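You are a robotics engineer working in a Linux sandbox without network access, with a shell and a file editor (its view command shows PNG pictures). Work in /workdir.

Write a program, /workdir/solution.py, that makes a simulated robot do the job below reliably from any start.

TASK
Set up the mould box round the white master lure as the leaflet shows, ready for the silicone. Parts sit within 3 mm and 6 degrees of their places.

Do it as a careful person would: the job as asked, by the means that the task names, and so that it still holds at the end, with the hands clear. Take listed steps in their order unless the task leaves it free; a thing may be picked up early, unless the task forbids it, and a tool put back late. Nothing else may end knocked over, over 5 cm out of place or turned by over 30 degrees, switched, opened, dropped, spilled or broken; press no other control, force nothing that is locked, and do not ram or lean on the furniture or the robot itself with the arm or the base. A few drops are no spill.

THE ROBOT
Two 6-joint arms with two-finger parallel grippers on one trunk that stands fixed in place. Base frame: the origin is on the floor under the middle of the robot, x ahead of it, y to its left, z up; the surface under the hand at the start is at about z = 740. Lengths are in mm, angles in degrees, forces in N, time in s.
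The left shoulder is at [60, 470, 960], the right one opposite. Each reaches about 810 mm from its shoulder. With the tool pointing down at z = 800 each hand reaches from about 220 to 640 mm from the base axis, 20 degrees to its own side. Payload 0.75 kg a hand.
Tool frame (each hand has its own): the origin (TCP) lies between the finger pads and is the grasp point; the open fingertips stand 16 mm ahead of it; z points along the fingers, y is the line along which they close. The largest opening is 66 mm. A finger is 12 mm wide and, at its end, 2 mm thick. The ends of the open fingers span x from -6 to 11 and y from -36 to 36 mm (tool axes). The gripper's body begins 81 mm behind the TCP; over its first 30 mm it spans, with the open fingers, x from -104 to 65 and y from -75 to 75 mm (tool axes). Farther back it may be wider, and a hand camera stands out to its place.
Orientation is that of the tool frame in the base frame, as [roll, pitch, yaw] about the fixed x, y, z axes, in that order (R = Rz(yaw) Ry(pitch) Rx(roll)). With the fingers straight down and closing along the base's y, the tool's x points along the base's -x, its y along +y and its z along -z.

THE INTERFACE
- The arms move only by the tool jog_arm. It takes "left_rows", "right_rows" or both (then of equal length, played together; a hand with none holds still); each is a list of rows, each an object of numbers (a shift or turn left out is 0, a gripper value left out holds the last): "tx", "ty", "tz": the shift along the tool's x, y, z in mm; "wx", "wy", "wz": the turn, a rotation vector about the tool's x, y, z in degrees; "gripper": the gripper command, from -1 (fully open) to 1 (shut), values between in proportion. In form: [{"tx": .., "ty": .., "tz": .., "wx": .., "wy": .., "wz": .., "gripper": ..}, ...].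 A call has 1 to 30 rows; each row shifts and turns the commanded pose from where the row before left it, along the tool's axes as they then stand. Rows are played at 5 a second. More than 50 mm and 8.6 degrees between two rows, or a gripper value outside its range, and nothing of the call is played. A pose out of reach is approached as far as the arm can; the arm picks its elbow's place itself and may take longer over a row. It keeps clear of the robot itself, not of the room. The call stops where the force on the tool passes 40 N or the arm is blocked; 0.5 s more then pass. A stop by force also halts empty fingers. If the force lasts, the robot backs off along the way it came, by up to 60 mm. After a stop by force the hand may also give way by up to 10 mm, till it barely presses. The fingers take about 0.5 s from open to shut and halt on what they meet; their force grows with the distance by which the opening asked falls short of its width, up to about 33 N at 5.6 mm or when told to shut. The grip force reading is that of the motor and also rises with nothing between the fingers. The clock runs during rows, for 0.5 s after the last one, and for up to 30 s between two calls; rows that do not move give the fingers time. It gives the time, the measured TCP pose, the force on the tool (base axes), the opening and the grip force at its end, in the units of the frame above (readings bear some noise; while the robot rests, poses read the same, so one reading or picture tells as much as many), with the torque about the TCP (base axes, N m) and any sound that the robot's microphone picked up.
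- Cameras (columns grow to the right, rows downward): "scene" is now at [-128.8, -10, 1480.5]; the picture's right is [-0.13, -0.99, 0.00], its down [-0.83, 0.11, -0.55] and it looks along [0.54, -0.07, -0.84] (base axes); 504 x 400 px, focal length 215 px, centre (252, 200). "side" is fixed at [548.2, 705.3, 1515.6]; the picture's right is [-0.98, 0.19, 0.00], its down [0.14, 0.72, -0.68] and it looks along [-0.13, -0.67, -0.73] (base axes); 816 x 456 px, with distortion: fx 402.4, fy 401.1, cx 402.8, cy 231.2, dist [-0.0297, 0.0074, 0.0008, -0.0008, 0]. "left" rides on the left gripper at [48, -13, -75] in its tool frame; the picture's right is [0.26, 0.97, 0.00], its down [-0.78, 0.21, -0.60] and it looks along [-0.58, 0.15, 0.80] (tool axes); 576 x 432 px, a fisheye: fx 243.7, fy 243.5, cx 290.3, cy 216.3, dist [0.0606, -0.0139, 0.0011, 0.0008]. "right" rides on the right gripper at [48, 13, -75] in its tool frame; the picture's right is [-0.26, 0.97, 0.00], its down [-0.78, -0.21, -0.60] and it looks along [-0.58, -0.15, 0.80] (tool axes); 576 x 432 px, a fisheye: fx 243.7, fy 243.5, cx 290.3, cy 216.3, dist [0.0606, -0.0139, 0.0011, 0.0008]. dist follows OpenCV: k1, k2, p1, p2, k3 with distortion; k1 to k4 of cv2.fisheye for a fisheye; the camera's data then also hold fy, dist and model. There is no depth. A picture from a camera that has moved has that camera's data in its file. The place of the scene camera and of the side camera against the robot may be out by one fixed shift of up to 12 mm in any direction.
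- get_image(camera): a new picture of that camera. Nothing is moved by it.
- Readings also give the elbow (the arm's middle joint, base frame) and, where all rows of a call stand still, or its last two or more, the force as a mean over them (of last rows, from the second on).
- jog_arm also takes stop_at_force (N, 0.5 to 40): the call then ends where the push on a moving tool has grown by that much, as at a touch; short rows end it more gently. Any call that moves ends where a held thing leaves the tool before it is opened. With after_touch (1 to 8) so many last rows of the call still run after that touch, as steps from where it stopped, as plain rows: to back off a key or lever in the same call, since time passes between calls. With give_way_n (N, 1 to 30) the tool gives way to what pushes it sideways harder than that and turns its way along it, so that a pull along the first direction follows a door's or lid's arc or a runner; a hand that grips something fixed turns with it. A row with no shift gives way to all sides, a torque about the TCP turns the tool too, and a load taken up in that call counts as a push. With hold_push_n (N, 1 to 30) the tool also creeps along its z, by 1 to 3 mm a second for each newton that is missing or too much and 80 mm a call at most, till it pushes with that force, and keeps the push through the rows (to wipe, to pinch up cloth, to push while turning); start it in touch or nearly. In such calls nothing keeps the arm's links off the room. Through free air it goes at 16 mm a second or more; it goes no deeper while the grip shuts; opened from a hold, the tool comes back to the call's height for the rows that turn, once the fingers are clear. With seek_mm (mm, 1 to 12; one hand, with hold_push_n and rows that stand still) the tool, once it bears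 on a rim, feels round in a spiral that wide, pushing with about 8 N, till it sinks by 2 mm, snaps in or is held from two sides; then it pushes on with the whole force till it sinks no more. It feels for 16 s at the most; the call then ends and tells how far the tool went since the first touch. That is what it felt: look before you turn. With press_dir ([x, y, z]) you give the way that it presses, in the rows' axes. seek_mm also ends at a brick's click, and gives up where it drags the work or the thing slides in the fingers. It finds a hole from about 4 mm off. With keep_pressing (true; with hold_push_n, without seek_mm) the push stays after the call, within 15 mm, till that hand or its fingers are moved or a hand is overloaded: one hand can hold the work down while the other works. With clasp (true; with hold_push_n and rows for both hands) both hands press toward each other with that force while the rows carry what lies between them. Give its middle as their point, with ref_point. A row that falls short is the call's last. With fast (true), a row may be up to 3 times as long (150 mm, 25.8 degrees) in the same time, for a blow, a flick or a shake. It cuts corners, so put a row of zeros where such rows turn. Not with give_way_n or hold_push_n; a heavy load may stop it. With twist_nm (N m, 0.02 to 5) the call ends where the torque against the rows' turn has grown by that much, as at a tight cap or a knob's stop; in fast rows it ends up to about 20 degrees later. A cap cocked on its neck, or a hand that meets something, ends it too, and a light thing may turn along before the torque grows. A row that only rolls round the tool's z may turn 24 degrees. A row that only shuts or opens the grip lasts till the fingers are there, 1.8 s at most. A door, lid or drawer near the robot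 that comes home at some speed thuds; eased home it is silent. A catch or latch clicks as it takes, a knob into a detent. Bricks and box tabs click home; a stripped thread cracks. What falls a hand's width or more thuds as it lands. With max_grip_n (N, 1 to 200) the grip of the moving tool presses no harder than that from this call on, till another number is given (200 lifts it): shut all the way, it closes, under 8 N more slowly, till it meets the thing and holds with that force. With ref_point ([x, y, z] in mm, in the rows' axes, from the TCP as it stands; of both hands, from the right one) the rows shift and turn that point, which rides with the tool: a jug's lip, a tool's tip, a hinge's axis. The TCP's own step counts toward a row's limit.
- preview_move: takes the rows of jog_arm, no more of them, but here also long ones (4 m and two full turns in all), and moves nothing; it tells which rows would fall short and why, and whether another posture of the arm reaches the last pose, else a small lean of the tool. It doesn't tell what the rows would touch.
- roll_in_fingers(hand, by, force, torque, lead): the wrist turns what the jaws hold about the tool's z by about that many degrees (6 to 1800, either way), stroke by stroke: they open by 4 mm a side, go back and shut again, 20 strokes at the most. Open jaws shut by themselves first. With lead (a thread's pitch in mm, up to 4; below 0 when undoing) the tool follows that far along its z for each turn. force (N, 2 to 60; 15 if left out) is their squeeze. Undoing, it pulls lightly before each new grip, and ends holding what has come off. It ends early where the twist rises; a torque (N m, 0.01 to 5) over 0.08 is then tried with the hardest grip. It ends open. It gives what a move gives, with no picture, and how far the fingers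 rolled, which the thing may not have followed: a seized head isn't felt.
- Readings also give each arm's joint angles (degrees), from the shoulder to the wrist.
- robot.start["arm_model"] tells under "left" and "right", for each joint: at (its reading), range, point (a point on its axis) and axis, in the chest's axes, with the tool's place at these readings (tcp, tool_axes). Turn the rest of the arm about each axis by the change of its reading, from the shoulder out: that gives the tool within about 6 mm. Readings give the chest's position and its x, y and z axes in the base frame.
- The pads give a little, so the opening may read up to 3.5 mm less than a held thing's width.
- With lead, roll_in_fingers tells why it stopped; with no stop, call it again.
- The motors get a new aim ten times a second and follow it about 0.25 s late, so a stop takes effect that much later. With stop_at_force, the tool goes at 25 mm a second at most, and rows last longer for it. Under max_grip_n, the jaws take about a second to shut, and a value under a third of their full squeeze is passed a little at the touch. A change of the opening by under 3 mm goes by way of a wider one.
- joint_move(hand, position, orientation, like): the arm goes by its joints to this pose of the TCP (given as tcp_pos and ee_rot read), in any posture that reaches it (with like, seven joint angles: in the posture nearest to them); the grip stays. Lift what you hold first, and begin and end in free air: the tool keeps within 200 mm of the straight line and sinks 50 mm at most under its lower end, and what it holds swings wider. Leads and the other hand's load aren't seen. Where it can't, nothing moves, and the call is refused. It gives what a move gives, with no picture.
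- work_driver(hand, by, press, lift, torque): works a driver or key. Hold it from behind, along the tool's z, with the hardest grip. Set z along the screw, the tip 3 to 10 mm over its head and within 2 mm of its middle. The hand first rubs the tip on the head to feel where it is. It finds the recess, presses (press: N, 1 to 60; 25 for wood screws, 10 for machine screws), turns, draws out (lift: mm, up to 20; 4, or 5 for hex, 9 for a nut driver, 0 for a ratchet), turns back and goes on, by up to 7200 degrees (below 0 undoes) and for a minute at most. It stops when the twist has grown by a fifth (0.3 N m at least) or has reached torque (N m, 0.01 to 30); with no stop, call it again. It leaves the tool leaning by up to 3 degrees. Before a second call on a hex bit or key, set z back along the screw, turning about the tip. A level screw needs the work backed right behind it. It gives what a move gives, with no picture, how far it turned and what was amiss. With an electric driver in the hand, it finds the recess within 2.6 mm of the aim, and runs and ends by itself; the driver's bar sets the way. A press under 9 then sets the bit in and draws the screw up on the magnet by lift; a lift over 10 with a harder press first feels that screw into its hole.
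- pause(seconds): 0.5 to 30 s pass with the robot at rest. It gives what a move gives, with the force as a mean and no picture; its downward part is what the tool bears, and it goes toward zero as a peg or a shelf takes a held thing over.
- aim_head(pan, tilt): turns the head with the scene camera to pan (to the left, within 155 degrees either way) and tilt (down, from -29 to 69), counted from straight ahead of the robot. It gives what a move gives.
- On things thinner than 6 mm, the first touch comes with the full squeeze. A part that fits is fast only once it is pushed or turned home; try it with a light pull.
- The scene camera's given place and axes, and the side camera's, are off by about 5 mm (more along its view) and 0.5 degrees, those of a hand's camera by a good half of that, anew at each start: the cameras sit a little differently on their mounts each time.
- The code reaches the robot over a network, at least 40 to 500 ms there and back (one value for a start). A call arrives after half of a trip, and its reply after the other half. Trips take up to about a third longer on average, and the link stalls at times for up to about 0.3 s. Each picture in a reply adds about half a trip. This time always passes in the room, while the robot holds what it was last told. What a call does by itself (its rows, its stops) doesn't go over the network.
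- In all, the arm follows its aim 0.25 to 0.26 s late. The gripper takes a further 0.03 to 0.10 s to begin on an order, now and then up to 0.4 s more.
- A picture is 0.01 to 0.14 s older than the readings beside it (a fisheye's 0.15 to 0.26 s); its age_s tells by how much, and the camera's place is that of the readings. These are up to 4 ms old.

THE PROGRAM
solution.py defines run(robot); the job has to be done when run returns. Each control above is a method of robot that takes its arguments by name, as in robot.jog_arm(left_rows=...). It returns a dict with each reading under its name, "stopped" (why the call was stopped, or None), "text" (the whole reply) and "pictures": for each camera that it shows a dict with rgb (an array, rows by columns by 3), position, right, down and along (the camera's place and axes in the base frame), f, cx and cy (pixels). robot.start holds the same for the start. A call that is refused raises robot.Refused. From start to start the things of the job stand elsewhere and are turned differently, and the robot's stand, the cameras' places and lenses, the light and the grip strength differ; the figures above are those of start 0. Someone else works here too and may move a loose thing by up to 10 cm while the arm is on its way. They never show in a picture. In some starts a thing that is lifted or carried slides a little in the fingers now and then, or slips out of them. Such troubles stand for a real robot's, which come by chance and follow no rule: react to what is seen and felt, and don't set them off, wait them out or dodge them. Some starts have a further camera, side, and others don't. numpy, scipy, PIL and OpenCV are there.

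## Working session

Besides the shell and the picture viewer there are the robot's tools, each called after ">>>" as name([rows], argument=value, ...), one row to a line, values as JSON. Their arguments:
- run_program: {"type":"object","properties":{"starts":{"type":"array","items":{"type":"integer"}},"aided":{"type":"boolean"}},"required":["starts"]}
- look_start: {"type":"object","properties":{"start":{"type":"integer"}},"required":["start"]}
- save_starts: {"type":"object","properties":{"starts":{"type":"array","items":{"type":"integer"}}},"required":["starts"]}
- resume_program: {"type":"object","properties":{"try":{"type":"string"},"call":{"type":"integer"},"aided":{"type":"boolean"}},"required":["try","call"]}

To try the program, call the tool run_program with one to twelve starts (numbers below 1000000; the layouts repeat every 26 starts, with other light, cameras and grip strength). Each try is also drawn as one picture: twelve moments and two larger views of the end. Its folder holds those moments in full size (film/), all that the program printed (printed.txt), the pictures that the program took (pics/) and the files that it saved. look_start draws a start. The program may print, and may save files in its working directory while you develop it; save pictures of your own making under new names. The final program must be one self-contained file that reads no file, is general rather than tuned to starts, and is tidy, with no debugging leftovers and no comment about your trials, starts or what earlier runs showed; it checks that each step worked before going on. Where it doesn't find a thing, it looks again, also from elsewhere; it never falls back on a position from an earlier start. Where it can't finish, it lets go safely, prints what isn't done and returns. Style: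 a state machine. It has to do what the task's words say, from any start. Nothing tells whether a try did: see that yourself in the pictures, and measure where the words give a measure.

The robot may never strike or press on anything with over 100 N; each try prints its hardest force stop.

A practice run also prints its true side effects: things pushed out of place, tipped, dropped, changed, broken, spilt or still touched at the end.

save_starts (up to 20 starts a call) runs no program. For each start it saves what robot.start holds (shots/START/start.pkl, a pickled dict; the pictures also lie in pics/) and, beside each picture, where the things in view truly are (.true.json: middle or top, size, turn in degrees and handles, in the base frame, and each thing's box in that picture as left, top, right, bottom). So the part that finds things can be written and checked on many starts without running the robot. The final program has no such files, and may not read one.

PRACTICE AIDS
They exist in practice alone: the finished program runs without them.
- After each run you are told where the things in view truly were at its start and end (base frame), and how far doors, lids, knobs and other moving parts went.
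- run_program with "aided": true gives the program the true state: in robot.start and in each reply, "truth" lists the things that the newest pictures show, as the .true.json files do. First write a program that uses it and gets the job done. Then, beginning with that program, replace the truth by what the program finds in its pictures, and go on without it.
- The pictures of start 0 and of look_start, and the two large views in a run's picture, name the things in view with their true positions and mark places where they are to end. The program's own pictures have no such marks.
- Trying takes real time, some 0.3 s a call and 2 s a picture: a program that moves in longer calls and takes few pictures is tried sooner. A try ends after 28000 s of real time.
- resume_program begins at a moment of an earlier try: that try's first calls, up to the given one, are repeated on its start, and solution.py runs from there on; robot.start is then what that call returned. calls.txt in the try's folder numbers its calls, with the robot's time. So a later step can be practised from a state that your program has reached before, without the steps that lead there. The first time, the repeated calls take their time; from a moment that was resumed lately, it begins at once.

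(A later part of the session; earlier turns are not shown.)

```bash
cd /workdir; cat parts/30_vision.py parts/25_parts.py
```

```text
# ---------------------------------------------------------------- pictures

class View:
    """A picture with its lens and the camera's pose in the base frame."""

    def __init__(self, picture):
        self.rgb = np.ascontiguousarray(picture['rgb'][..., :3])
        self.focal = np.array([picture['f'], picture.get('fy', picture['f'])])
        self.centre = np.array([picture['cx'], picture['cy']])
        self.fisheye = picture.get('model') == 'fisheye'
        self.dist = np.array(picture.get('dist', np.zeros(4)), float)[:4] * (1, 1, self.fisheye, self.fisheye)
        u, _, vt = np.linalg.svd(np.column_stack([picture['right'], picture['down'], picture['along']]))
        self.pose = pose(u @ vt, picture['position'])
        self.tone = np.log(cv2.GaussianBlur(self.rgb.astype(np.float32), (0, 0), .7) + 40)
        self.arm, self.joints, self.opening, self.mount = None, None, 0., np.eye(4)

    def _stretch(self, t):
        return 1 + np.polyval([*self.dist[::-1], 0], t * t)

    def image_of(self, points):
        """Pixels of points in the camera's own frame."""
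        r = np.hypot(points[..., 0], points[..., 1]) + 1e-9
        t = np.arctan2(r, points[..., 2])
        t = np.minimum(t, 1.5) if self.fisheye else np.tan(np.minimum(t, 1.2))
        return points[..., :2] * (t * self._stretch(t) / r)[..., None] * self.focal + self.centre

    def project(self, points):
        return self.image_of(apply(inv(self.pose), points))

    def rays(self, pixels):
        x = (np.asarray(pixels, float) - self.centre) / self.focal
        t = r = norm(x, axis=-1) + 1e-9
        for _ in range(6):
            t = r / self._stretch(t)
        t = t if self.fisheye else np.arctan(t)
        return np.concatenate([x * (np.sin(t) / r)[..., None], np.cos(t)[..., None]], -1) @ self.pose[:3, :3].T

    def on_plane(self, pixels, z):
        rays = self.rays(pixels)
        return self.eye + rays * ((z - self.eye[2]) / np.minimum(rays[..., 2], -1e-3))[..., None]

    @property
    def eye(self):
        return self.pose[:3, 3]

    @property
    def tool(self):
        return self.pose @ inv(self.mount)

    def colours(self, pixels):
        """Redness, yellowness and lightness at the pixels, as logarithms."""
        red, green, blue = np.moveaxis(np.log(np.exp(sample(self.tone, pixels)) - 30), -1, 0)
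        return np.stack([red - green, green - blue, blue], -1)

    def framed(self, pixels, margin=4):
        height, width = self.rgb.shape[:2]
        inside = ((pixels >= margin) & (pixels < (width - 1 - margin, height - 1 - margin))).all(-1)
        return inside & (norm(pixels - self.centre, axis=-1) < (1.15 * self.focal[0] - margin if self.fisheye else 1e4))

    def sees(self, points, blockers=(), grow=1.2):
        """Which points are in the picture and hidden neither by the fingers nor by the blockers."""
        seen = self.framed(self.project(points))
        for shape, T in [*(finger_poses(self.tool, self.opening) if self.arm else ()), *blockers]:
            if seen.any():
                local = inv(T)
                seen[seen] = ~shape.hides(apply(local, self.eye), apply(local, points[seen]), grow)
        return seen


def sample(image, pixels):
    pixels = pixels.astype(np.float32)
    return cv2.remap(image, pixels[..., 0], pixels[..., 1], cv2.INTER_LINEAR, borderMode=cv2.BORDER_REPLICATE)


class Edges:
    """The edges that a shape at pose T shows in a view, and how they shift with that pose."""

    def __init__(self, view, shape, T, blockers=(), most=500):
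        points, along, border = shape.outline(apply(inv(T), view.eye))
        keep = np.flatnonzero(view.sees(apply(T, points), blockers))
        keep = keep[np.linspace(0, len(keep) - 1, min(most, len(keep))).astype(int)]
        points, along, M = points[keep], along[keep], inv(view.pose) @ T
        self.view, self.points, self.border, self.count = view, points, border[keep], len(keep)
        self.pixels = view.image_of(apply(M, points))
        slopes = np.stack([view.image_of(apply(M, points + .01 * e)) - self.pixels for e in np.eye(3)], -1) / .01
        self.tangent = unit(np.einsum('nij,nj->ni', slopes, along))
        self.normal = self.tangent[:, ::-1] * (1, -1)
        moves = np.einsum('ni,nij->nj', self.normal, slopes)
        self.jacobian = np.hstack([moves, np.radians(np.cross(points, moves))])
        _, cell, crowd = np.unique((self.pixels // 2.5) @ (1, 1e4), return_inverse=True, return_counts=True)
        self.share = 1 / crowd[cell]

    def strength(self, reach):
        """How much the picture changes across each edge, at offsets of half a pixel up to the reach."""
        offsets = np.arange(-reach - 1, reach + 1.01, .5)
        at = self.pixels[:, None] + offsets[:, None] * self.normal[:, None]
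        tone = sum(sample(self.view.tone, at + k * self.tangent[:, None]) for k in (-1.3, 0, 1.3)) / 3
        slope = (tone[:, 4:] - tone[:, :-4]) / 2
        grey = slope.mean(2)
        return offsets[2:-2], np.sqrt(grey ** 2 + 4 * ((slope - grey[..., None]) ** 2).mean(2))

    def nearest(self, reach):
        """Offset and strength of the picture's edge nearest to each of the shape's."""
        offsets, E = self.strength(reach + 1)
        peak = (E[:, 1:-1] >= E[:, :-2]) & (E[:, 1:-1] > E[:, 2:])
        merit = peak * np.minimum(E[:, 1:-1], 2 * CLEAR_EDGE) * np.exp(-(offsets[1:-1] / reach) ** 2)
        k, i = merit.argmax(1) + 1, np.arange(self.count)
        a, b, c = E[i, k - 1], E[i, k], E[i, k + 1]
        return offsets[k] + .25 * (a - c) / np.minimum(a - 2 * b + c, -1e-6), b * (merit.max(1) > 0)


CLEAR_EDGE = .05


class Match:
    """A shape's pose as found in pictures, with how well it is pinned down and borne out."""

    def __init__(self, T, information=np.zeros((6, 6)), score=0., count=0):
        self.pose, self.information, self.score, self.count = T, information, score, count


def search(shape, T, views, spread, blockers=(), scales=(1, .5, .25), count=1500):
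    """Tries poses round T, spread as given (columns: one-sigma steps), for the one richest in edges."""
    for scale in scales:
        tries = RNG.normal(size=(count, spread.shape[1])) @ spread.T * scale * RNG.uniform(.3, 1.3, (count, 1))
        tries[0], merit, seen = 0, np.zeros(count), 0
        for view in views:
            edges = Edges(view, shape, T, blockers, 200)
            if edges.count:
                moved = tries @ edges.jacobian.T
                reach = int(min(45, np.percentile(np.abs(moved[:100]), 98) + 3))
                E = gaussian_filter1d(np.minimum(edges.strength(reach)[1] / (2 * CLEAR_EDGE), 1), max(1, reach / 6), 1)
                index = np.clip(np.round((moved + reach) * 2).astype(int), 0, E.shape[1] - 1)
                merit += E[np.arange(edges.count), index] @ edges.share
                seen += edges.share.sum()
        T = T @ step(tries[merit.argmax()])
    return Match(T, score=merit.max() / (seen + 10), count=seen)


def refine(shape, T, views, spread, blockers=(), reaches=(4, 3, 2, 2), anchor=None):
    """Draws the shape's edges onto the pictures' by robust least squares, within the spread."""
    held = np.zeros(spread.shape[1]) if anchor is None else np.linalg.lstsq(spread, gap(anchor, T), rcond=None)[0]
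    for reach in reaches:
        edges = [e for e in (Edges(view, shape, T, blockers) for view in views) if e.count]
        if sum(e.count for e in edges) < 8:
            return Match(T)
        offset, strength = np.hstack([e.nearest(reach) for e in edges])
        J, share = np.vstack([e.jacobian for e in edges]), np.hstack([e.share for e in edges])
        A, d = J @ spread, np.zeros(spread.shape[1])
        for _ in range(6):
            weight = share * np.minimum(strength / CLEAR_EDGE, 1) ** 2 / (1 + ((offset - A @ d) / (.3 * reach)) ** 2) ** 2
            d = np.linalg.solve(A.T @ (A * weight[:, None]) + np.eye(len(d)), A.T @ (weight * offset) - held)
        T, held = T @ step(spread @ d), held + d
    agrees = (np.abs(offset - A @ d) < .9) * np.minimum(strength / CLEAR_EDGE, 1)
    return Match(T, J.T @ (J * weight[:, None]), np.average(agrees, weights=share), len(agrees))


def locate(shape, T, views, spread, blockers=(), tries=1):
    matches = [refine(shape, search(shape, T, views, spread, blockers).pose, views, spread, blockers, anchor=T)
               for _ in range(tries)]
    return max(matches, key=lambda m: m.score)


def spread_about(T, frame, sigmas):
    """Steps of the pose T that shift it along, and turn it about, the axes of another frame."""
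    columns = [gap(T, frame @ step(np.eye(6)[i] * .01) @ inv(frame) @ T) * s / .01 for i, s in enumerate(sigmas) if s]
    return np.array(columns).T


def upright_spread(T, sigmas):
    return spread_about(T, shift(T[:3, 3]), sigmas)


# ---------------------------------------------------------------- the parts, each about its own middle

TABLE, BOARD = 740., 749.
PLATE_TOP, RECESS_DEPTH, SOCKET_DEPTH = 11.25, 2.3, 11.
SOCKETS = [(x, y) for x in (103, -103) for y in (32, -32)]
BED_TOP, HOLE_DEPTH, POCKET_DEPTH, LURE_RISE = 8., 8.5, 6., 1.1
BED_RISE = 2 * BED_TOP - RECESS_DEPTH
HOLES = [(x, y) for x in (-79, 66.2) for y in (19, -19)]
CAVITY_X = [-84.5, -83, -80, -76, -70, -62, -54, -45, -35, -25, -12, 0, 15, 30, 45, 58, 62, 65]
CAVITY_LEFT = [1.2, 3.5, 7.2, 9.9, 12.3, 14.7, 16.6, 18.6, 20.6, 21.2, 20.1, 18.4, 15.2, 11.8, 8.5, 5.5, 4.2, 1.8]
CAVITY_RIGHT = [-.8, -2.8, -5.5, -7.8, -11, -14.4, -16.4, -17.1, -17.5, -17.6, -17.2, -16.8, -14.6, -12, -9.6, -7.1, -5.4, -2.4]
# The lure's cross-sections: x, the middle in y, half the width, half the height.
LURE_SECTIONS = np.array([
    [-74.4, -73, -70, -65, -58, -48, -36, -22, -8, 8, 25, 42, 56, 65.7, 71.1, 74],
    [-1.8, -1.4, -.8, -.7, -1.3, -1.8, -1, .1, -.1, -.8, -1.7, -2.4, -2.6, -2.5, -2.2, -1.9],
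    [1, 2.9, 5.8, 8.7, 11.7, 14.8, 16.8, 18.4, 18, 16.7, 13.2, 9.5, 7.3, 5.5, 4.1, 1.3],
    [1, 2.5, 4.2, 5.7, 7, 8.2, 8.8, 9.4, 9.1, 8.4, 7.1, 5.5, 4.2, 3.2, 2.2, .7]])


def plate_shape():
    top, floor = PLATE_TOP, PLATE_TOP - RECESS_DEPTH
    solids = [block((-135, 135), (-60, 60), (-top, top - SOCKET_DEPTH)), block((-92.5, 92.5), (-29.5, 29.5), (0, floor)),
              block((-100.5, 100.5), (-21.5, 21.5), (0, floor))]
    creases = [prism(rectangle(135, 60), -top, top, 4)]
    for s in (1, -1):
        solids += [block((-135, 135), (s * 42.5, s * 60), (0, top)), block((s * 113.5, s * 135), (-60, 60), (0, top)),
                   block((-92.5, 92.5), (s * 29.5, s * 60), (0, top)), block((s * 100.5, s * 135), (-21.5, 21.5), (0, top))]
        for a, b, inward in (((-90, 29.5), (90, 29.5), -Y), ((100.5, -20), (100.5, 20), -X)):
            a, b = s * np.array(a), s * np.array(b)
            creases += [crease((*a, floor), (*b, floor), s * inward, s * inward, 4),
                        crease((*a, top), (*b, top), -s * inward, -s * inward, 4)]
    for x, y in SOCKETS:
        edge = rim(rectangle(10.5, 10.5, (x, y))[::-1], top)
        creases.append(edge[(np.abs(edge[:, 0]) > 100.5) | (np.abs(edge[:, 1]) > 29.5)])
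    return Shape(solids, creases)


def bed_shape():
    corner = [(100, 21), (92.1, 21), (92.1, 29)]
    half = [(x, -y) for x, y in corner[::-1]] + corner
    cavity = list(zip(CAVITY_X, CAVITY_LEFT)) + list(zip(CAVITY_X, CAVITY_RIGHT))[::-1]
    pocket = [(69.2, 4.7), (98.5, 10.6), (98.5, -10.6), (69.2, -4.7)]
    holes = [cavity, pocket] + [circle(5, at)[::-1] for at in HOLES]
    return Shape([block((-100, 100), (-21, 21), (-8, 8)), block((-92.1, 92.1), (-29, 29), (-8, 8))],
                 [prism(half + [(-x, -y) for x, y in half], -8, 8, 3)] + [rim(np.array(h), BED_TOP, Z, 3) for h in holes])


def lure_shape():
    """The lure as it lies on level ground, its tail a little down."""
    x, a = np.r_[-74.4, -74, np.arange(-73, 74, 2), 73.7, 74], np.arange(24) * np.pi / 12
    middle, width, height = (np.interp(x, LURE_SECTIONS[0], row)[:, None] for row in LURE_SECTIONS[1:])
    bulge = 1 + .07 * np.sin(2 * a) ** 2
    rings = np.stack([x[:, None] + 0 * a, middle + width * np.cos(a) * bulge, height * np.sin(a) * bulge], -1) @ ry(2).T
    return Shape([Solid(rings[i:j:4, ::3].reshape(-1, 3) * (1, .92, .92)) for i, j in ((1, 46), (45, 78))],
                 skin=[skin_of(rings)], berth=1.5)


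def wedge_shape():
    points = np.array([(x, side * y, z - 9.5) for side in (1, -1) for x, y, z in (
        (-14.2, 3.8, 0), (14, 10.1, 0), (-14.2, 3.8, 9.9), (14, 10.1, 12.4), (-13.1, 2.8, 14.4), (12.3, 8, 18.8))])
    return Shape([Solid(points)], [polyhedron(points)])


def peg_shape():
    def ring(radius, z):
        return np.c_[circle(radius), np.full(16, z)]
    shoulder_rim = rim(circle(4.45), 8.6)
    shoulder_rim[:, 6:9] = unit(shoulder_rim[:, 9:] + .7 * Z)
    return Shape([Solid(np.vstack([ring(4.1, -10.5), ring(4.4, 8.6), ring(2.7, 10.7)]))],
                 [rim(circle(4.15), -10.5, -Z), shoulder_rim, rim(circle(2.7), 10.7)],
                 [skin_of(np.array([ring(4.1 + .25 * k, -10 + 18 * k) for k in np.linspace(0, 1, 13)]))])


def post_shape():
    side = [(9.85, -9.85), (9.85, -3.2), (5.4, -3.2), (5.4, 3.2), (9.85, 3.2)]
    outline = [(rz(90 * k) @ (x, y, 0))[:2] for k in range(4) for x, y in side]
    bars = [block((s * 3.2, s * 9.85), (t * 3.2, t * 9.85), (-31, 31)) for s in (1, -1) for t in (1, -1)]
    return Shape([block((-5.4, 5.4), (-5.4, 5.4), (-31, 31))] + bars, [rounded(prism(outline, -31, 31, 1.5, 4), .2)])


def wall_shape(half):
    points = np.array([(s * x, t * y, z) for s in (1, -1) for t in (1, -1) for z in (25, -25)
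                       for x, y in ((half - 1.3, 2.3), (half, 1.3))])
    return Shape([Solid(points)], [rounded(polyhedron(points, 2.5), .17)])


def board_shape(fittings):
    """A wooden board, its top at z = 0, with blocks (x, y, half length, half width, height) on it."""
    boxes = [((0, 0, 145, 120), -9, 0)] + [(f[:4], 0, f[4]) for f in fittings]
    return Shape([block((x - a, x + a), (y - b, y + b), (low, high)) for (x, y, a, b), low, high in boxes],
                 [prism(rectangle(a, b, (x, y)), low, high, 4) for (x, y, a, b), low, high in boxes])


PLATE, BED = plate_shape(), bed_shape()
LURE, WEDGE, PEG, POST = lure_shape(), wedge_shape(), peg_shape(), post_shape()
LONG_WALL, SHORT_WALL = wall_shape(97.1), wall_shape(26.1)
PARTS_BOARD = board_shape([(100, 0, 15, 90, 7)])
WALLS_BOARD = board_shape([(-85, 0, 21, 105, 7)] + [(x + side * 7, end * y, 4, 15, 12) for side in (1, -1) for end in (1, -1)
                                                    for x, y in ((-15, 55), (50, 60), (115, 60))])
LANDMARKS = {'plate': PLATE, 'parts board': PARTS_BOARD, 'walls board': WALLS_BOARD}
RACK = [(kind, pose(rz(-90), (x, y, 28))) for kind, x, y in (
    ('short wall', -15, 55), ('short wall', -15, -55), ('long wall', 50, 0), ('long wall', 115, 0))]
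```

```bash
cd /workdir; cat parts/40_scene.py parts/50_arm.py
```

```text
# ---------------------------------------------------------------- kinds of part and how they are gripped

RISE = 45.
Pinch = collections.namedtuple('Pinch', 'at facings width cost tilts', defaults=[55])


class Kind:
    """A kind of part.

    rims: the heights over its seat at which it passes an edge; pinches: where and how it may be gripped;
    skews, rolls: the angles by which the fingers may be askew to it, about the vertical and about its length;
    drop: the height from which it may be left to settle; pitch: the angle at which it is fed in, one corner first;
    blind: the cost of a grip that shows the camera no end of it; swing: the angle by which it readily turns between the fingers.
    """

    def __init__(self, name, shape, rims, symmetries, pinches, skews=(), rolls=(), drop=0, pitch=0, blind=0, swing=1.5):
        self.name, self.shape, self.rims, self.wall = name, shape, rims, 'wall' in name
        self.drop, self.pitch, self.swing = drop, pitch, swing
        self.skews, self.rolls = ([0] + [sign * a for a in angles for sign in (1, -1)] for angles in (skews, rolls))
        self.rise = max(RISE, rims[0] + 14)
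        self.symmetries = np.array([pose(R) for R in symmetries])
        self.faces = np.r_[np.eye(3), -np.eye(3)] if len(shape.skin) else shape.solids[0].planes[:, :3]
        cloud = np.vstack([shape.corners, shape.creases[::2, :3], shape.skin[::20, :3]])
        chosen = [0]
        while len(chosen) < 60:
            chosen.append(norm(cloud[:, None] - cloud[chosen], axis=2).min(1).argmax())
        self.cloud = cloud[chosen]
        choices = [(pinch, facing, tilt) for pinch in pinches for facing in pinch.facings
                   for tilt in range(-pinch.tilts, pinch.tilts + 1, 5)]
        self.grips = np.array([pose(facing @ ry(tilt) @ DOWN, pinch.at) @ shift(-TIP) for pinch, facing, tilt in choices])
        self.widths = np.array([pinch.width for pinch, _, _ in choices])
        sights = np.array([apply(inv(grip), self.cloud) for grip in self.grips]) - CAMERA_AT
        aside = np.degrees(np.arctan2(sights[..., 0], sights[..., 2])).max(1)
        self.grip_costs = np.array([pinch.cost for pinch, _, _ in choices]) + blind * ramp(aside, 4, 14)

    def grips_like(self, grip):
        return np.array([norm(gap(grip @ shift(TIP), other @ shift(TIP)) * (1, 1, 1, .4, .4, .4)) < 6 for other in self.grips])

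    def levelled(self, R):
        """The attitude nearest to R in which the part rests on level ground."""
        return turn_onto(min(self.faces @ R.T, key=lambda face: face[2]), -Z) @ R


def turns(count):
    return [rz(360 * i / count) for i in range(count)]


def wall_pinches(along_top, lying):
    """Grips on a wall's top edge, and across its face for when it lies flat."""
    return ([Pinch((x, 0, z), turns(1), 4.6, abs(x) / 60 + (z - 10) / 10) for x in along_top for z in (10, 15)]
            + [Pinch((x, y, 0), [rx(90) @ R for R in turns(2)], 50, 6 - y, tilts) for x in lying for y, tilts in ((1.5, 10), (0, 35))])


ACROSS, ALONG, SKEWS = turns(2), turns(4)[1::2], (15, 30, 45)
BELLY_UP = [R @ ry(2) @ rx(180) @ ry(-2) for R in ACROSS]
KINDS = {kind.name: kind for kind in (
    Kind('bed', BED, [RECESS_DEPTH], turns(1), [Pinch((x, 0, -1), ACROSS, 58, abs(x) / 15) for x in (0, 15, -15, 35, -35)],
         rolls=(5, 10), drop=3),
    Kind('lure', LURE, [7], turns(1),
         [Pinch((x, y, z), facings, width, abs(x + 18) / 12) for z, facings in ((-4, ACROSS), (4, BELLY_UP))
          for x, y, width in ((-12, 0, 36), (-25, 0, 37), (4, -.5, 34), (-50, -1.5, 30))], skews=SKEWS, drop=6, blind=1),
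    Kind('wedge', WEDGE, [POCKET_DEPTH], turns(1), [Pinch((2, 0, 0), ACROSS, 17, 0), Pinch((0, 0, 0), ALONG, 28, 0)], skews=SKEWS[:2]),
    Kind('peg', PEG, [HOLE_DEPTH], turns(24), [Pinch((x, 0, z), turns(1), 8.3, abs(x) / 4 + (z - 2) / 2, 75) for x, z in ((0, 2), (1.5, 2), (-1.5, 2), (0, 5))]
         + [Pinch((0, 0, -2), [rx(180)], 8.3, 1)]),
    Kind('post', POST, [SOCKET_DEPTH + BED_RISE, SOCKET_DEPTH], turns(4) + [R @ rx(180) for R in turns(4)],
         [Pinch((0, 0, z), turns(1), 19.7, cost, 90) for z, cost in ((13, 0), (19, .3), (3, .8))] + [Pinch((0, 0, 0), [rx(90)], 62, 6, 90)],
         skews=SKEWS, rolls=SKEWS, swing=5),
    Kind('long wall', LONG_WALL, [62 - SOCKET_DEPTH, BED_RISE], turns(2), wall_pinches((-75, -60, -45, -20, 0, 20, 45), (0, 35, -35)),
         skews=SKEWS[:1], rolls=(4, 8), pitch=3.8, blind=3),
    Kind('short wall', SHORT_WALL, [62 - SOCKET_DEPTH, BED_RISE], turns(2), wall_pinches((0, 8, -8, 16, -16), (0, 14, -14)),
         skews=SKEWS[:1], pitch=12))}


class Part:
    """A part with its pose, the fixture that it moves with, the place that it has been put in, and whether it has tumbled."""

    def __init__(self, kind, T, on=None, tumbled=False):
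        self.kind, self.pose, self.on, self.place, self.tumbled = KINDS[kind], T, on, None, tumbled or T[2, 2] < .5


class Place:
    """Where a part belongs, in the frame of the plate or of the bed."""

    def __init__(self, kind, on, at, yaws=(0,)):
        self.kind, self.on, self.poses, self.part = KINDS[kind], on, [pose(rz(yaw), at) for yaw in yaws], None

    def outward(self, base):
        return unit(base[:3, :2] @ self.poses[0][:2, 3])


def places_in_order():
    """The leaflet's steps after the plate, each a list of places."""
    return [[Place('bed', 'plate', (0, 0, PLATE_TOP - RECESS_DEPTH + 8), (0, 180))],
            [Place('lure', 'bed', (-9.5, 2, BED_TOP + LURE_RISE))],
            [Place('wedge', 'bed', (83.9, 0, BED_TOP - POCKET_DEPTH + 9.5))],
            [Place('peg', 'bed', (x, y, BED_TOP - HOLE_DEPTH + 10.5)) for x, y in HOLES],
            [Place('post', 'plate', (x, y, PLATE_TOP - SOCKET_DEPTH + 31)) for x, y in SOCKETS],
            [Place('long wall', 'plate', (0, y, PLATE_TOP + 25)) for y in (32, -32)],
            [Place('short wall', 'plate', (x, 0, PLATE_TOP + 25), (90,)) for x in (103, -103)]]


# ---------------------------------------------------------------- the table and what is in the way on it

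def finger_cloud():
    points = np.vstack([polyhedron(solid.points, 5 if i == 0 else 12)[:, :3] for i, solid in enumerate(FINGERS[1].solids)])
    return np.vstack([FINGERS[1].solids[0].points, points[np.unique((points / 5).round(), axis=0, return_index=True)[1]]])


FINGER_CLOUD = finger_cloud()
HAND_BALLS = np.array([(x, y, -96, 16) for x in (-16, 16) for y in np.linspace(-62, 62, 7)]
                      + [(x, y, z, 18) for x, z in ((-88, -108), (-74, -122)) for y in (-8, 8)]
                      + [(-45, 0, -122, 24), (0, 0, -130, 42), (0, 0, -170, 42), (0, 0, -205, 46)], float)
FINGER_BALLS = np.array([(4, 1, 12, 6), (3.5, 2.5, 3, 8), (2.5, 5, -9, 10.5), (1, 9, -24, 15), (0, 14, -42, 21), (0, 18, -64, 25)])
GUARD_BALLS = np.array([(0, 0, -40, 72), (-90, 0, -125, 38), (0, 0, -200, 46)], float)
LEAFLET_HALF, LEAFLET_LENGTH, LEAFLET_LEAN = 208., 290., 25.
LEAFLET = Shape([Solid([(x, y, z) for y in (-LEAFLET_HALF, LEAFLET_HALF)
                        for x, _, z in (0 * X, 220 * X, ry(LEAFLET_LEAN) @ Z * LEAFLET_LENGTH)])],
                [apply_to_creases(pose(ry(LEAFLET_LEAN - 90)), rim(rectangle(LEAFLET_LENGTH / 2, LEAFLET_HALF, (LEAFLET_LENGTH / 2, 0)), 0, Z, 6))])
TABLE_WIDTH, TABLE_CORNER = 1200., 180.
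TABLE_OUTLINE = np.array([(0, 0), (560, 0), (560, TABLE_WIDTH), *circle(TABLE_CORNER, (TABLE_CORNER, TABLE_WIDTH - TABLE_CORNER), 24)[6:13]])
ROOM = Shape([Solid([(x * (1 + (x == 560)), y, z) for x, y in TABLE_OUTLINE for z in (-60, 0)]), block((-600, 1200), (-100, 0), (-60, 900))],
             [edge[None] for edge in rim(TABLE_OUTLINE, 0, Z, 8) if edge[0] < 559])
ROBOT = Shape([block((-600, 135), (-700, 700), (0, 865))])


def from_robot(tools):
    """How far the hand stays outside the zone that the robot keeps free round its own stand."""
    x, _, z = np.moveaxis(tools[..., :3, :3] @ GUARD_BALLS[:, :3].T + tools[..., :3, 3:], -2, 0)
    return (np.hypot(np.maximum(x - 160, 0), np.maximum(z - 850, 0)) - GUARD_BALLS[:, 3]).min(-1)


def hand_balls(opening):
    """Middles and radii of balls that take in either hand, in its tool frame."""
    half = np.vstack([FINGER_BALLS + (0, opening / 2, 0, 0), (50, 13, -88, 18)])
    return np.vstack([HAND_BALLS, half, half * (1, -1, 1, 1)])


class Scene:
    """What is known to stand where."""

    def __init__(self):
        self.fixtures = {'robot': (ROBOT, np.eye(4))}
        self.parts, self.dropped, self.failed_grips = [], set(), collections.defaultdict(list)
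        self.steps = places_in_order()

    @property
    def places(self):
        return sum(self.steps, [])

    def next_places(self):
        """The empty places of the first step that is not done."""
        return next(filter(None, ([place for place in places if not place.part] for places in self.steps)), [])

    def parts_of(self, kind):
        return [part for part in self.parts if part.kind is kind]

    def pose_of(self, fixture):
        return self.fixtures[fixture][1]

    def move(self, fixture, T):
        """Takes a fixture to a new pose, with the parts on it."""
        shape, old = self.fixtures[fixture]
        self.fixtures[fixture] = shape, T
        for part in self.parts:
            if part.on == fixture:
                part.pose = T @ inv(old) @ part.pose

    def base_of(self, place):
        return self.pose_of('plate') if place.on == 'plate' else self.parts_of(KINDS['bed'])[0].pose

    def seats(self, place):
        return [self.base_of(place) @ T for T in place.poses]

    def assembly(self):
        """The plate and the upper edges of what is seated in it, as one shape, and the parts that went into that."""
        parts = [part for part in self.parts if part.place and part.place.on == 'plate']
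        solids, creases = list(PLATE.solids), [PLATE.creases]
        for part in parts:
            T = inv(self.pose_of('plate')) @ part.pose
            edges = apply_to_creases(T, part.kind.shape.creases)
            solids += [Solid(apply(T, solid.points)) for solid in part.kind.shape.solids]
            creases.append(edges[edges[:, 2] > edges[:, 2].max() - 1])
        return Shape(solids, creases), parts

    def things(self, but=()):
        """Shape and pose of everything, leaving out the named fixtures and the given parts."""
        return ([thing for name, thing in self.fixtures.items() if name not in but]
                + [(part.kind.shape, part.pose) for part in self.parts if part not in but])


class Obstacles:
    """Convex solids in the base frame, for quick distances."""

    def __init__(self, things):
        solids = [(solid, T, shape.berth) for shape, T in things for solid in shape.solids]
        self.planes = [solid.planes @ inv(T) - (0, 0, 0, berth) for solid, T, berth in solids]
        corners = [np.vstack([apply(T, solid.points) + side * berth for side in (1, -1)]) for solid, T, berth in solids]
        self.low, self.high = np.array([c.min(0) for c in corners]), np.array([c.max(0) for c in corners])

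    def distance(self, points, within=25.):
        """Each point's distance from the nearest solid, up to a limit."""
        found = np.full(len(points), within)
        for i in np.flatnonzero(((points.min(0) - within < self.high) & (points.max(0) + within > self.low)).all(1)):
            outside = np.maximum(self.low[i] - points, points - self.high[i]).max(1)
            near = outside < found
            if near.any():
                d = (points[near] @ self.planes[i][:, :3].T + self.planes[i][:, 3]).max(1)
                found[near] = np.minimum(found[near], np.maximum(d, outside[near]))
        return found

    def floor(self, points):
        """The height of the highest surface at each point's x and y."""
        found = np.zeros(len(points))
        for planes, low, high in zip(self.planes, self.low, self.high):
            inside = np.flatnonzero(((points[:, :2] > low[:2]) & (points[:, :2] < high[:2])).all(1))
            if len(inside):
                up = planes[:, 2] > -1e-3
                z = -(points[inside, :2] @ planes[:, :2].T + planes[:, 3]) / np.where(up, np.maximum(planes[:, 2], 1e-3), planes[:, 2])
                top = z[:, up].min(1)
                found[inside] = np.maximum(found[inside], top * (top > z[:, ~up].max(1)))
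        return found

    def from_fingers(self, tools, opening):
        points = np.vstack([(FINGER_CLOUD + (0, opening / 2, 0)) * (1, side, 1) for side in (1, -1)])
        return self.distance(np.vstack([apply(T, points) for T in tools])).min()

    def from_body(self, hand, tools):
        balls = np.vstack([HAND_BALLS, (50, 13 * HANDS[hand], -88, 18)])
        return (self.distance(np.vstack([apply(T, balls[:, :3]) for T in tools]), 70) - np.tile(balls[:, 3], len(tools))).min()


# ---------------------------------------------------------------- one arm

ROW_KEYS = ('tx', 'ty', 'tz', 'wx', 'wy', 'wz')
SAG, SAG_PER_LOAD = np.array([0, .1, .27, 0, 0, 0]), np.array([0, .18, 0, 0, 0, 0])
FRICTION, FRICTION_PER_LOAD = np.array([.17, .3, .33, .18, .14, .15]), np.array([0, .13, 0, 0, 0, 0])
BACK_OFF = np.array([.25, .45, .5, .4, .4, .4])
HIGHEST_AIMS, LEAST_ELBOW = np.array([180, 69.8, 180, 180, 180, 180]), 15
FULLY_OPEN, FULL_FORCE = 66., 200


class Setback(Exception):
    """A step did not go as it should."""


def grip_command(opening):
    return float(np.clip(1 - 2 * opening / FULLY_OPEN, -1, 1))


def within_reach(q):
    return q[1] < HIGHEST_AIMS[1] + .8 and q[2] > LEAST_ELBOW


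def tool_jacobian(hand, q, point):
    """How a point riding on the tool (mm) and the tool's turn (degrees) follow the joints."""
    _, axes, points = links(hand, q)
    return np.vstack([np.radians(np.cross(axes, point - points)).T, axes.T])


class Arm:
    """An arm with its calibration, its hand camera and the allowance for its joints' friction."""

    def __init__(self, robot, hand):
        self.robot, self.hand = robot, hand
        self.errors = np.zeros(15)
        self.read(robot.start)
        self.aim, self.sense, self.refused = self.joints.copy(), np.zeros(6), []
        self.sag, self.friction = SAG.copy(), FRICTION.copy()
        self.lens = View(robot.start['pictures'][hand])
        tool = forward(hand, self.joints)
        self.told_mount = pose(tool[:3, :3].T @ self.lens.pose[:3, :3], CAMERA_AT * (1, HANDS[hand], 1))
        self.told_shift = self.lens.eye - (tool @ self.told_mount)[:3, 3]
        self.home = inverse(hand, pose(ry(5) @ DOWN, (300, -470 * HANDS[hand], 960)))
        self.mount, self.tint = self.told_mount.copy(), np.zeros(3)
        self.part, self.width, self.hold, self.gripped = None, 0., None, None

    def read(self, reply):
        """Joint angles that agree best with both the joint and the pose readings."""
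        hand = self.hand
        q = np.delete(np.array(reply[hand + '_joint angles'], float), 2)
        T, told = forward(hand, q), Rotation.from_euler('xyz', reply[hand + '_ee_rot'], degrees=True).as_matrix()
        miss = np.r_[reply[hand + '_tcp_pos'] - T[:3, 3], rotvec(told @ T[:3, :3].T)]
        J = tool_jacobian(hand, q, T[:3, 3])
        self.joints = q + np.linalg.solve(J.T @ J + np.eye(6), J.T @ miss)
        self.opening, self.reply = reply[hand + '_opening'], reply

    def ends(self, errors):
        """The errors of the shoulder's place and of the tool's, as poses before and after the joints."""
        base = shift(shoulder(self.hand))
        return base @ step(errors[6:12]) @ inv(base), shift(errors[12:])

    def tool_at(self, q, errors=None):
        errors = self.errors if errors is None else errors
        before, after = self.ends(errors)
        return before @ forward(self.hand, q + errors[:6]) @ after

    def joints_for(self, T):
        before, after = self.ends(self.errors)
        return inverse(self.hand, inv(before) @ T @ inv(after)) - self.errors[:6]

    @property
    def tool(self):
        return self.tool_at(self.joints)

    @property
    def holding(self):
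        return bool(self.part) and self.opening > max(self.width - 8, 1.5)

    def things(self):
        """Shape and pose of the hand and of what it holds."""
        tool = self.tool
        return [(HAND_BODY, tool), *finger_poses(tool, self.opening)] + ([(self.part.kind.shape, tool @ self.hold)] if self.part else [])

    def look(self):
        view = View(self.robot.get_image(camera=self.hand)['pictures'][self.hand])
        q = inverse(self.hand, shift(-self.told_shift) @ view.pose @ inv(self.told_mount))
        self.joints = self.joints if np.abs(q - self.joints).max() > 3 else q
        view.arm, view.joints, view.opening = self, self.joints, self.opening
        return self.place_view(view)

    def place_view(self, view):
        view.mount, view.pose = self.mount, self.tool_at(view.joints) @ self.mount
        return view

    def imagine(self, tool):
        """A view that tells what the camera would take in with the open hand at that pose."""
        view = copy.copy(self.lens)
        view.arm, view.opening, view.mount, view.pose = self, FULLY_OPEN, self.mount, tool @ self.mount
        return view

    def play(self, aims, opening=None, **options):
        """Leads the joints' aims through the list; returns False if the robot broke the move off."""
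        rows, q = [], self.aim
        for goal in np.minimum(aims, HIGHEST_AIMS):
            for count in itertools.count(1):
                tools = [forward(self.hand, q + (goal - q) * i / count) for i in range(count + 1)]
                steps = np.array([gap(a, b) for a, b in zip(tools, tools[1:])])
                if max(norm(steps[:, :3], axis=1).max() / 40, norm(steps[:, 3:], axis=1).max() / 8,
                       np.abs(goal - q).max() / count / 9) < 1:
                    break
            rows += [dict(zip(ROW_KEYS, s.round(6).tolist())) for s in steps]
            q = goal
        if opening is not None:
            rows[0]['gripper'] = grip_command(opening)
        for first in range(0, len(rows), 30):
            reply = self.robot.jog_arm(**{self.hand + '_rows': rows[first:first + 30]}, **options)
            self.read(reply)
            if reply['stopped'] or 'short by' in reply['text']:
                self.aim, self.sense = self.joints.copy(), np.zeros(6)
                self.refused += [q] * (not reply['stopped'])
                return False
        self.aim = q
        return True

    def lag(self, q, sense):
        """How far the joints come to rest from their aims after moving in the given senses."""
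        load = gravity_load(self.hand, q)[1]
        return self.sag + SAG_PER_LOAD * load - sense * (self.friction + FRICTION_PER_LOAD * load)

    def learn(self, miss):
        """Moves down teach the sag of all joints, moves up the shoulder's friction."""
        miss = np.clip(miss, -.8, .8)
        lesson = miss * (.25 + .6 * miss ** 2 / (miss ** 2 + .12))
        if self.sense[1] < 0:
            lesson = lesson * np.eye(6)[1] / 2
            self.friction = np.clip(self.friction + lesson, FRICTION - .7, FRICTION + .7)
        self.sag = np.clip(self.sag + lesson, SAG - 1.2, SAG + 1.2)

    def follow(self, waypoints, rest=1, free=True, **options):
        """Takes the joints themselves through the waypoints, aiming past each by its friction."""
        if not within_reach(waypoints[-1]):
            raise Setback('the place is out of reach')
        q, sense, aims = self.joints, self.sense, []
        moving = np.abs(np.array(waypoints) - q).max(0) > .07
        for goal in waypoints:
            turned = np.where(np.abs(goal - q) > .02, np.sign(goal - q), sense) * moving
            if np.abs(self.lag(q, turned) - self.lag(q, sense)).max() > .5:
                aims.append(q - self.lag(q, turned * .85))
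            aims.append(goal - self.lag(goal, turned))
            q, sense = goal, turned
        done = self.play(aims + aims[-1:] * rest, **options)
        if done:
            self.sense = sense
            self.learn(free * moving * (aims[-1] < HIGHEST_AIMS) * (self.joints - q))
        return done

    def poise(self, tool, **options):
        """Comes to rest at a pose with each joint last turning as it will on the way down from there."""
        goal = self.joints_for(tool)
        back = goal - np.where(self.joints_for(shift(0, 0, -5) @ tool) - goal < -.02, -1, 1) * BACK_OFF
        return self.follow([back, back, goal], **options)

    def slide(self, tool, **options):
        """Takes the tool straight to a pose."""
        start = self.tool
        way = gap(start, tool)
        count = 1 + int(max(norm(way[:3]) / 12, norm(way[3:]) / 6))
        return self.follow([self.joints_for(start @ step(way * (i + 1) / count)) for i in range(count)], **options)

    def grip(self, opening, force=FULL_FORCE):
        if abs(opening - self.opening) > 1.5:
            self.play([self.aim] * 3, opening, max_grip_n=force)

    def settle(self, q):
        """Goes by the joints to a posture, after which the aim is known again."""
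        T = forward(self.hand, q)
        self.read(self.robot.joint_move(hand=self.hand, position=T[:3, 3].tolist(), like=np.insert(q, 2, 0).tolist(),
                                        orientation=Rotation.from_matrix(T[:3, :3]).as_euler('xyz', degrees=True).tolist()))
        self.aim, self.sense = q.copy(), np.zeros(6)
```

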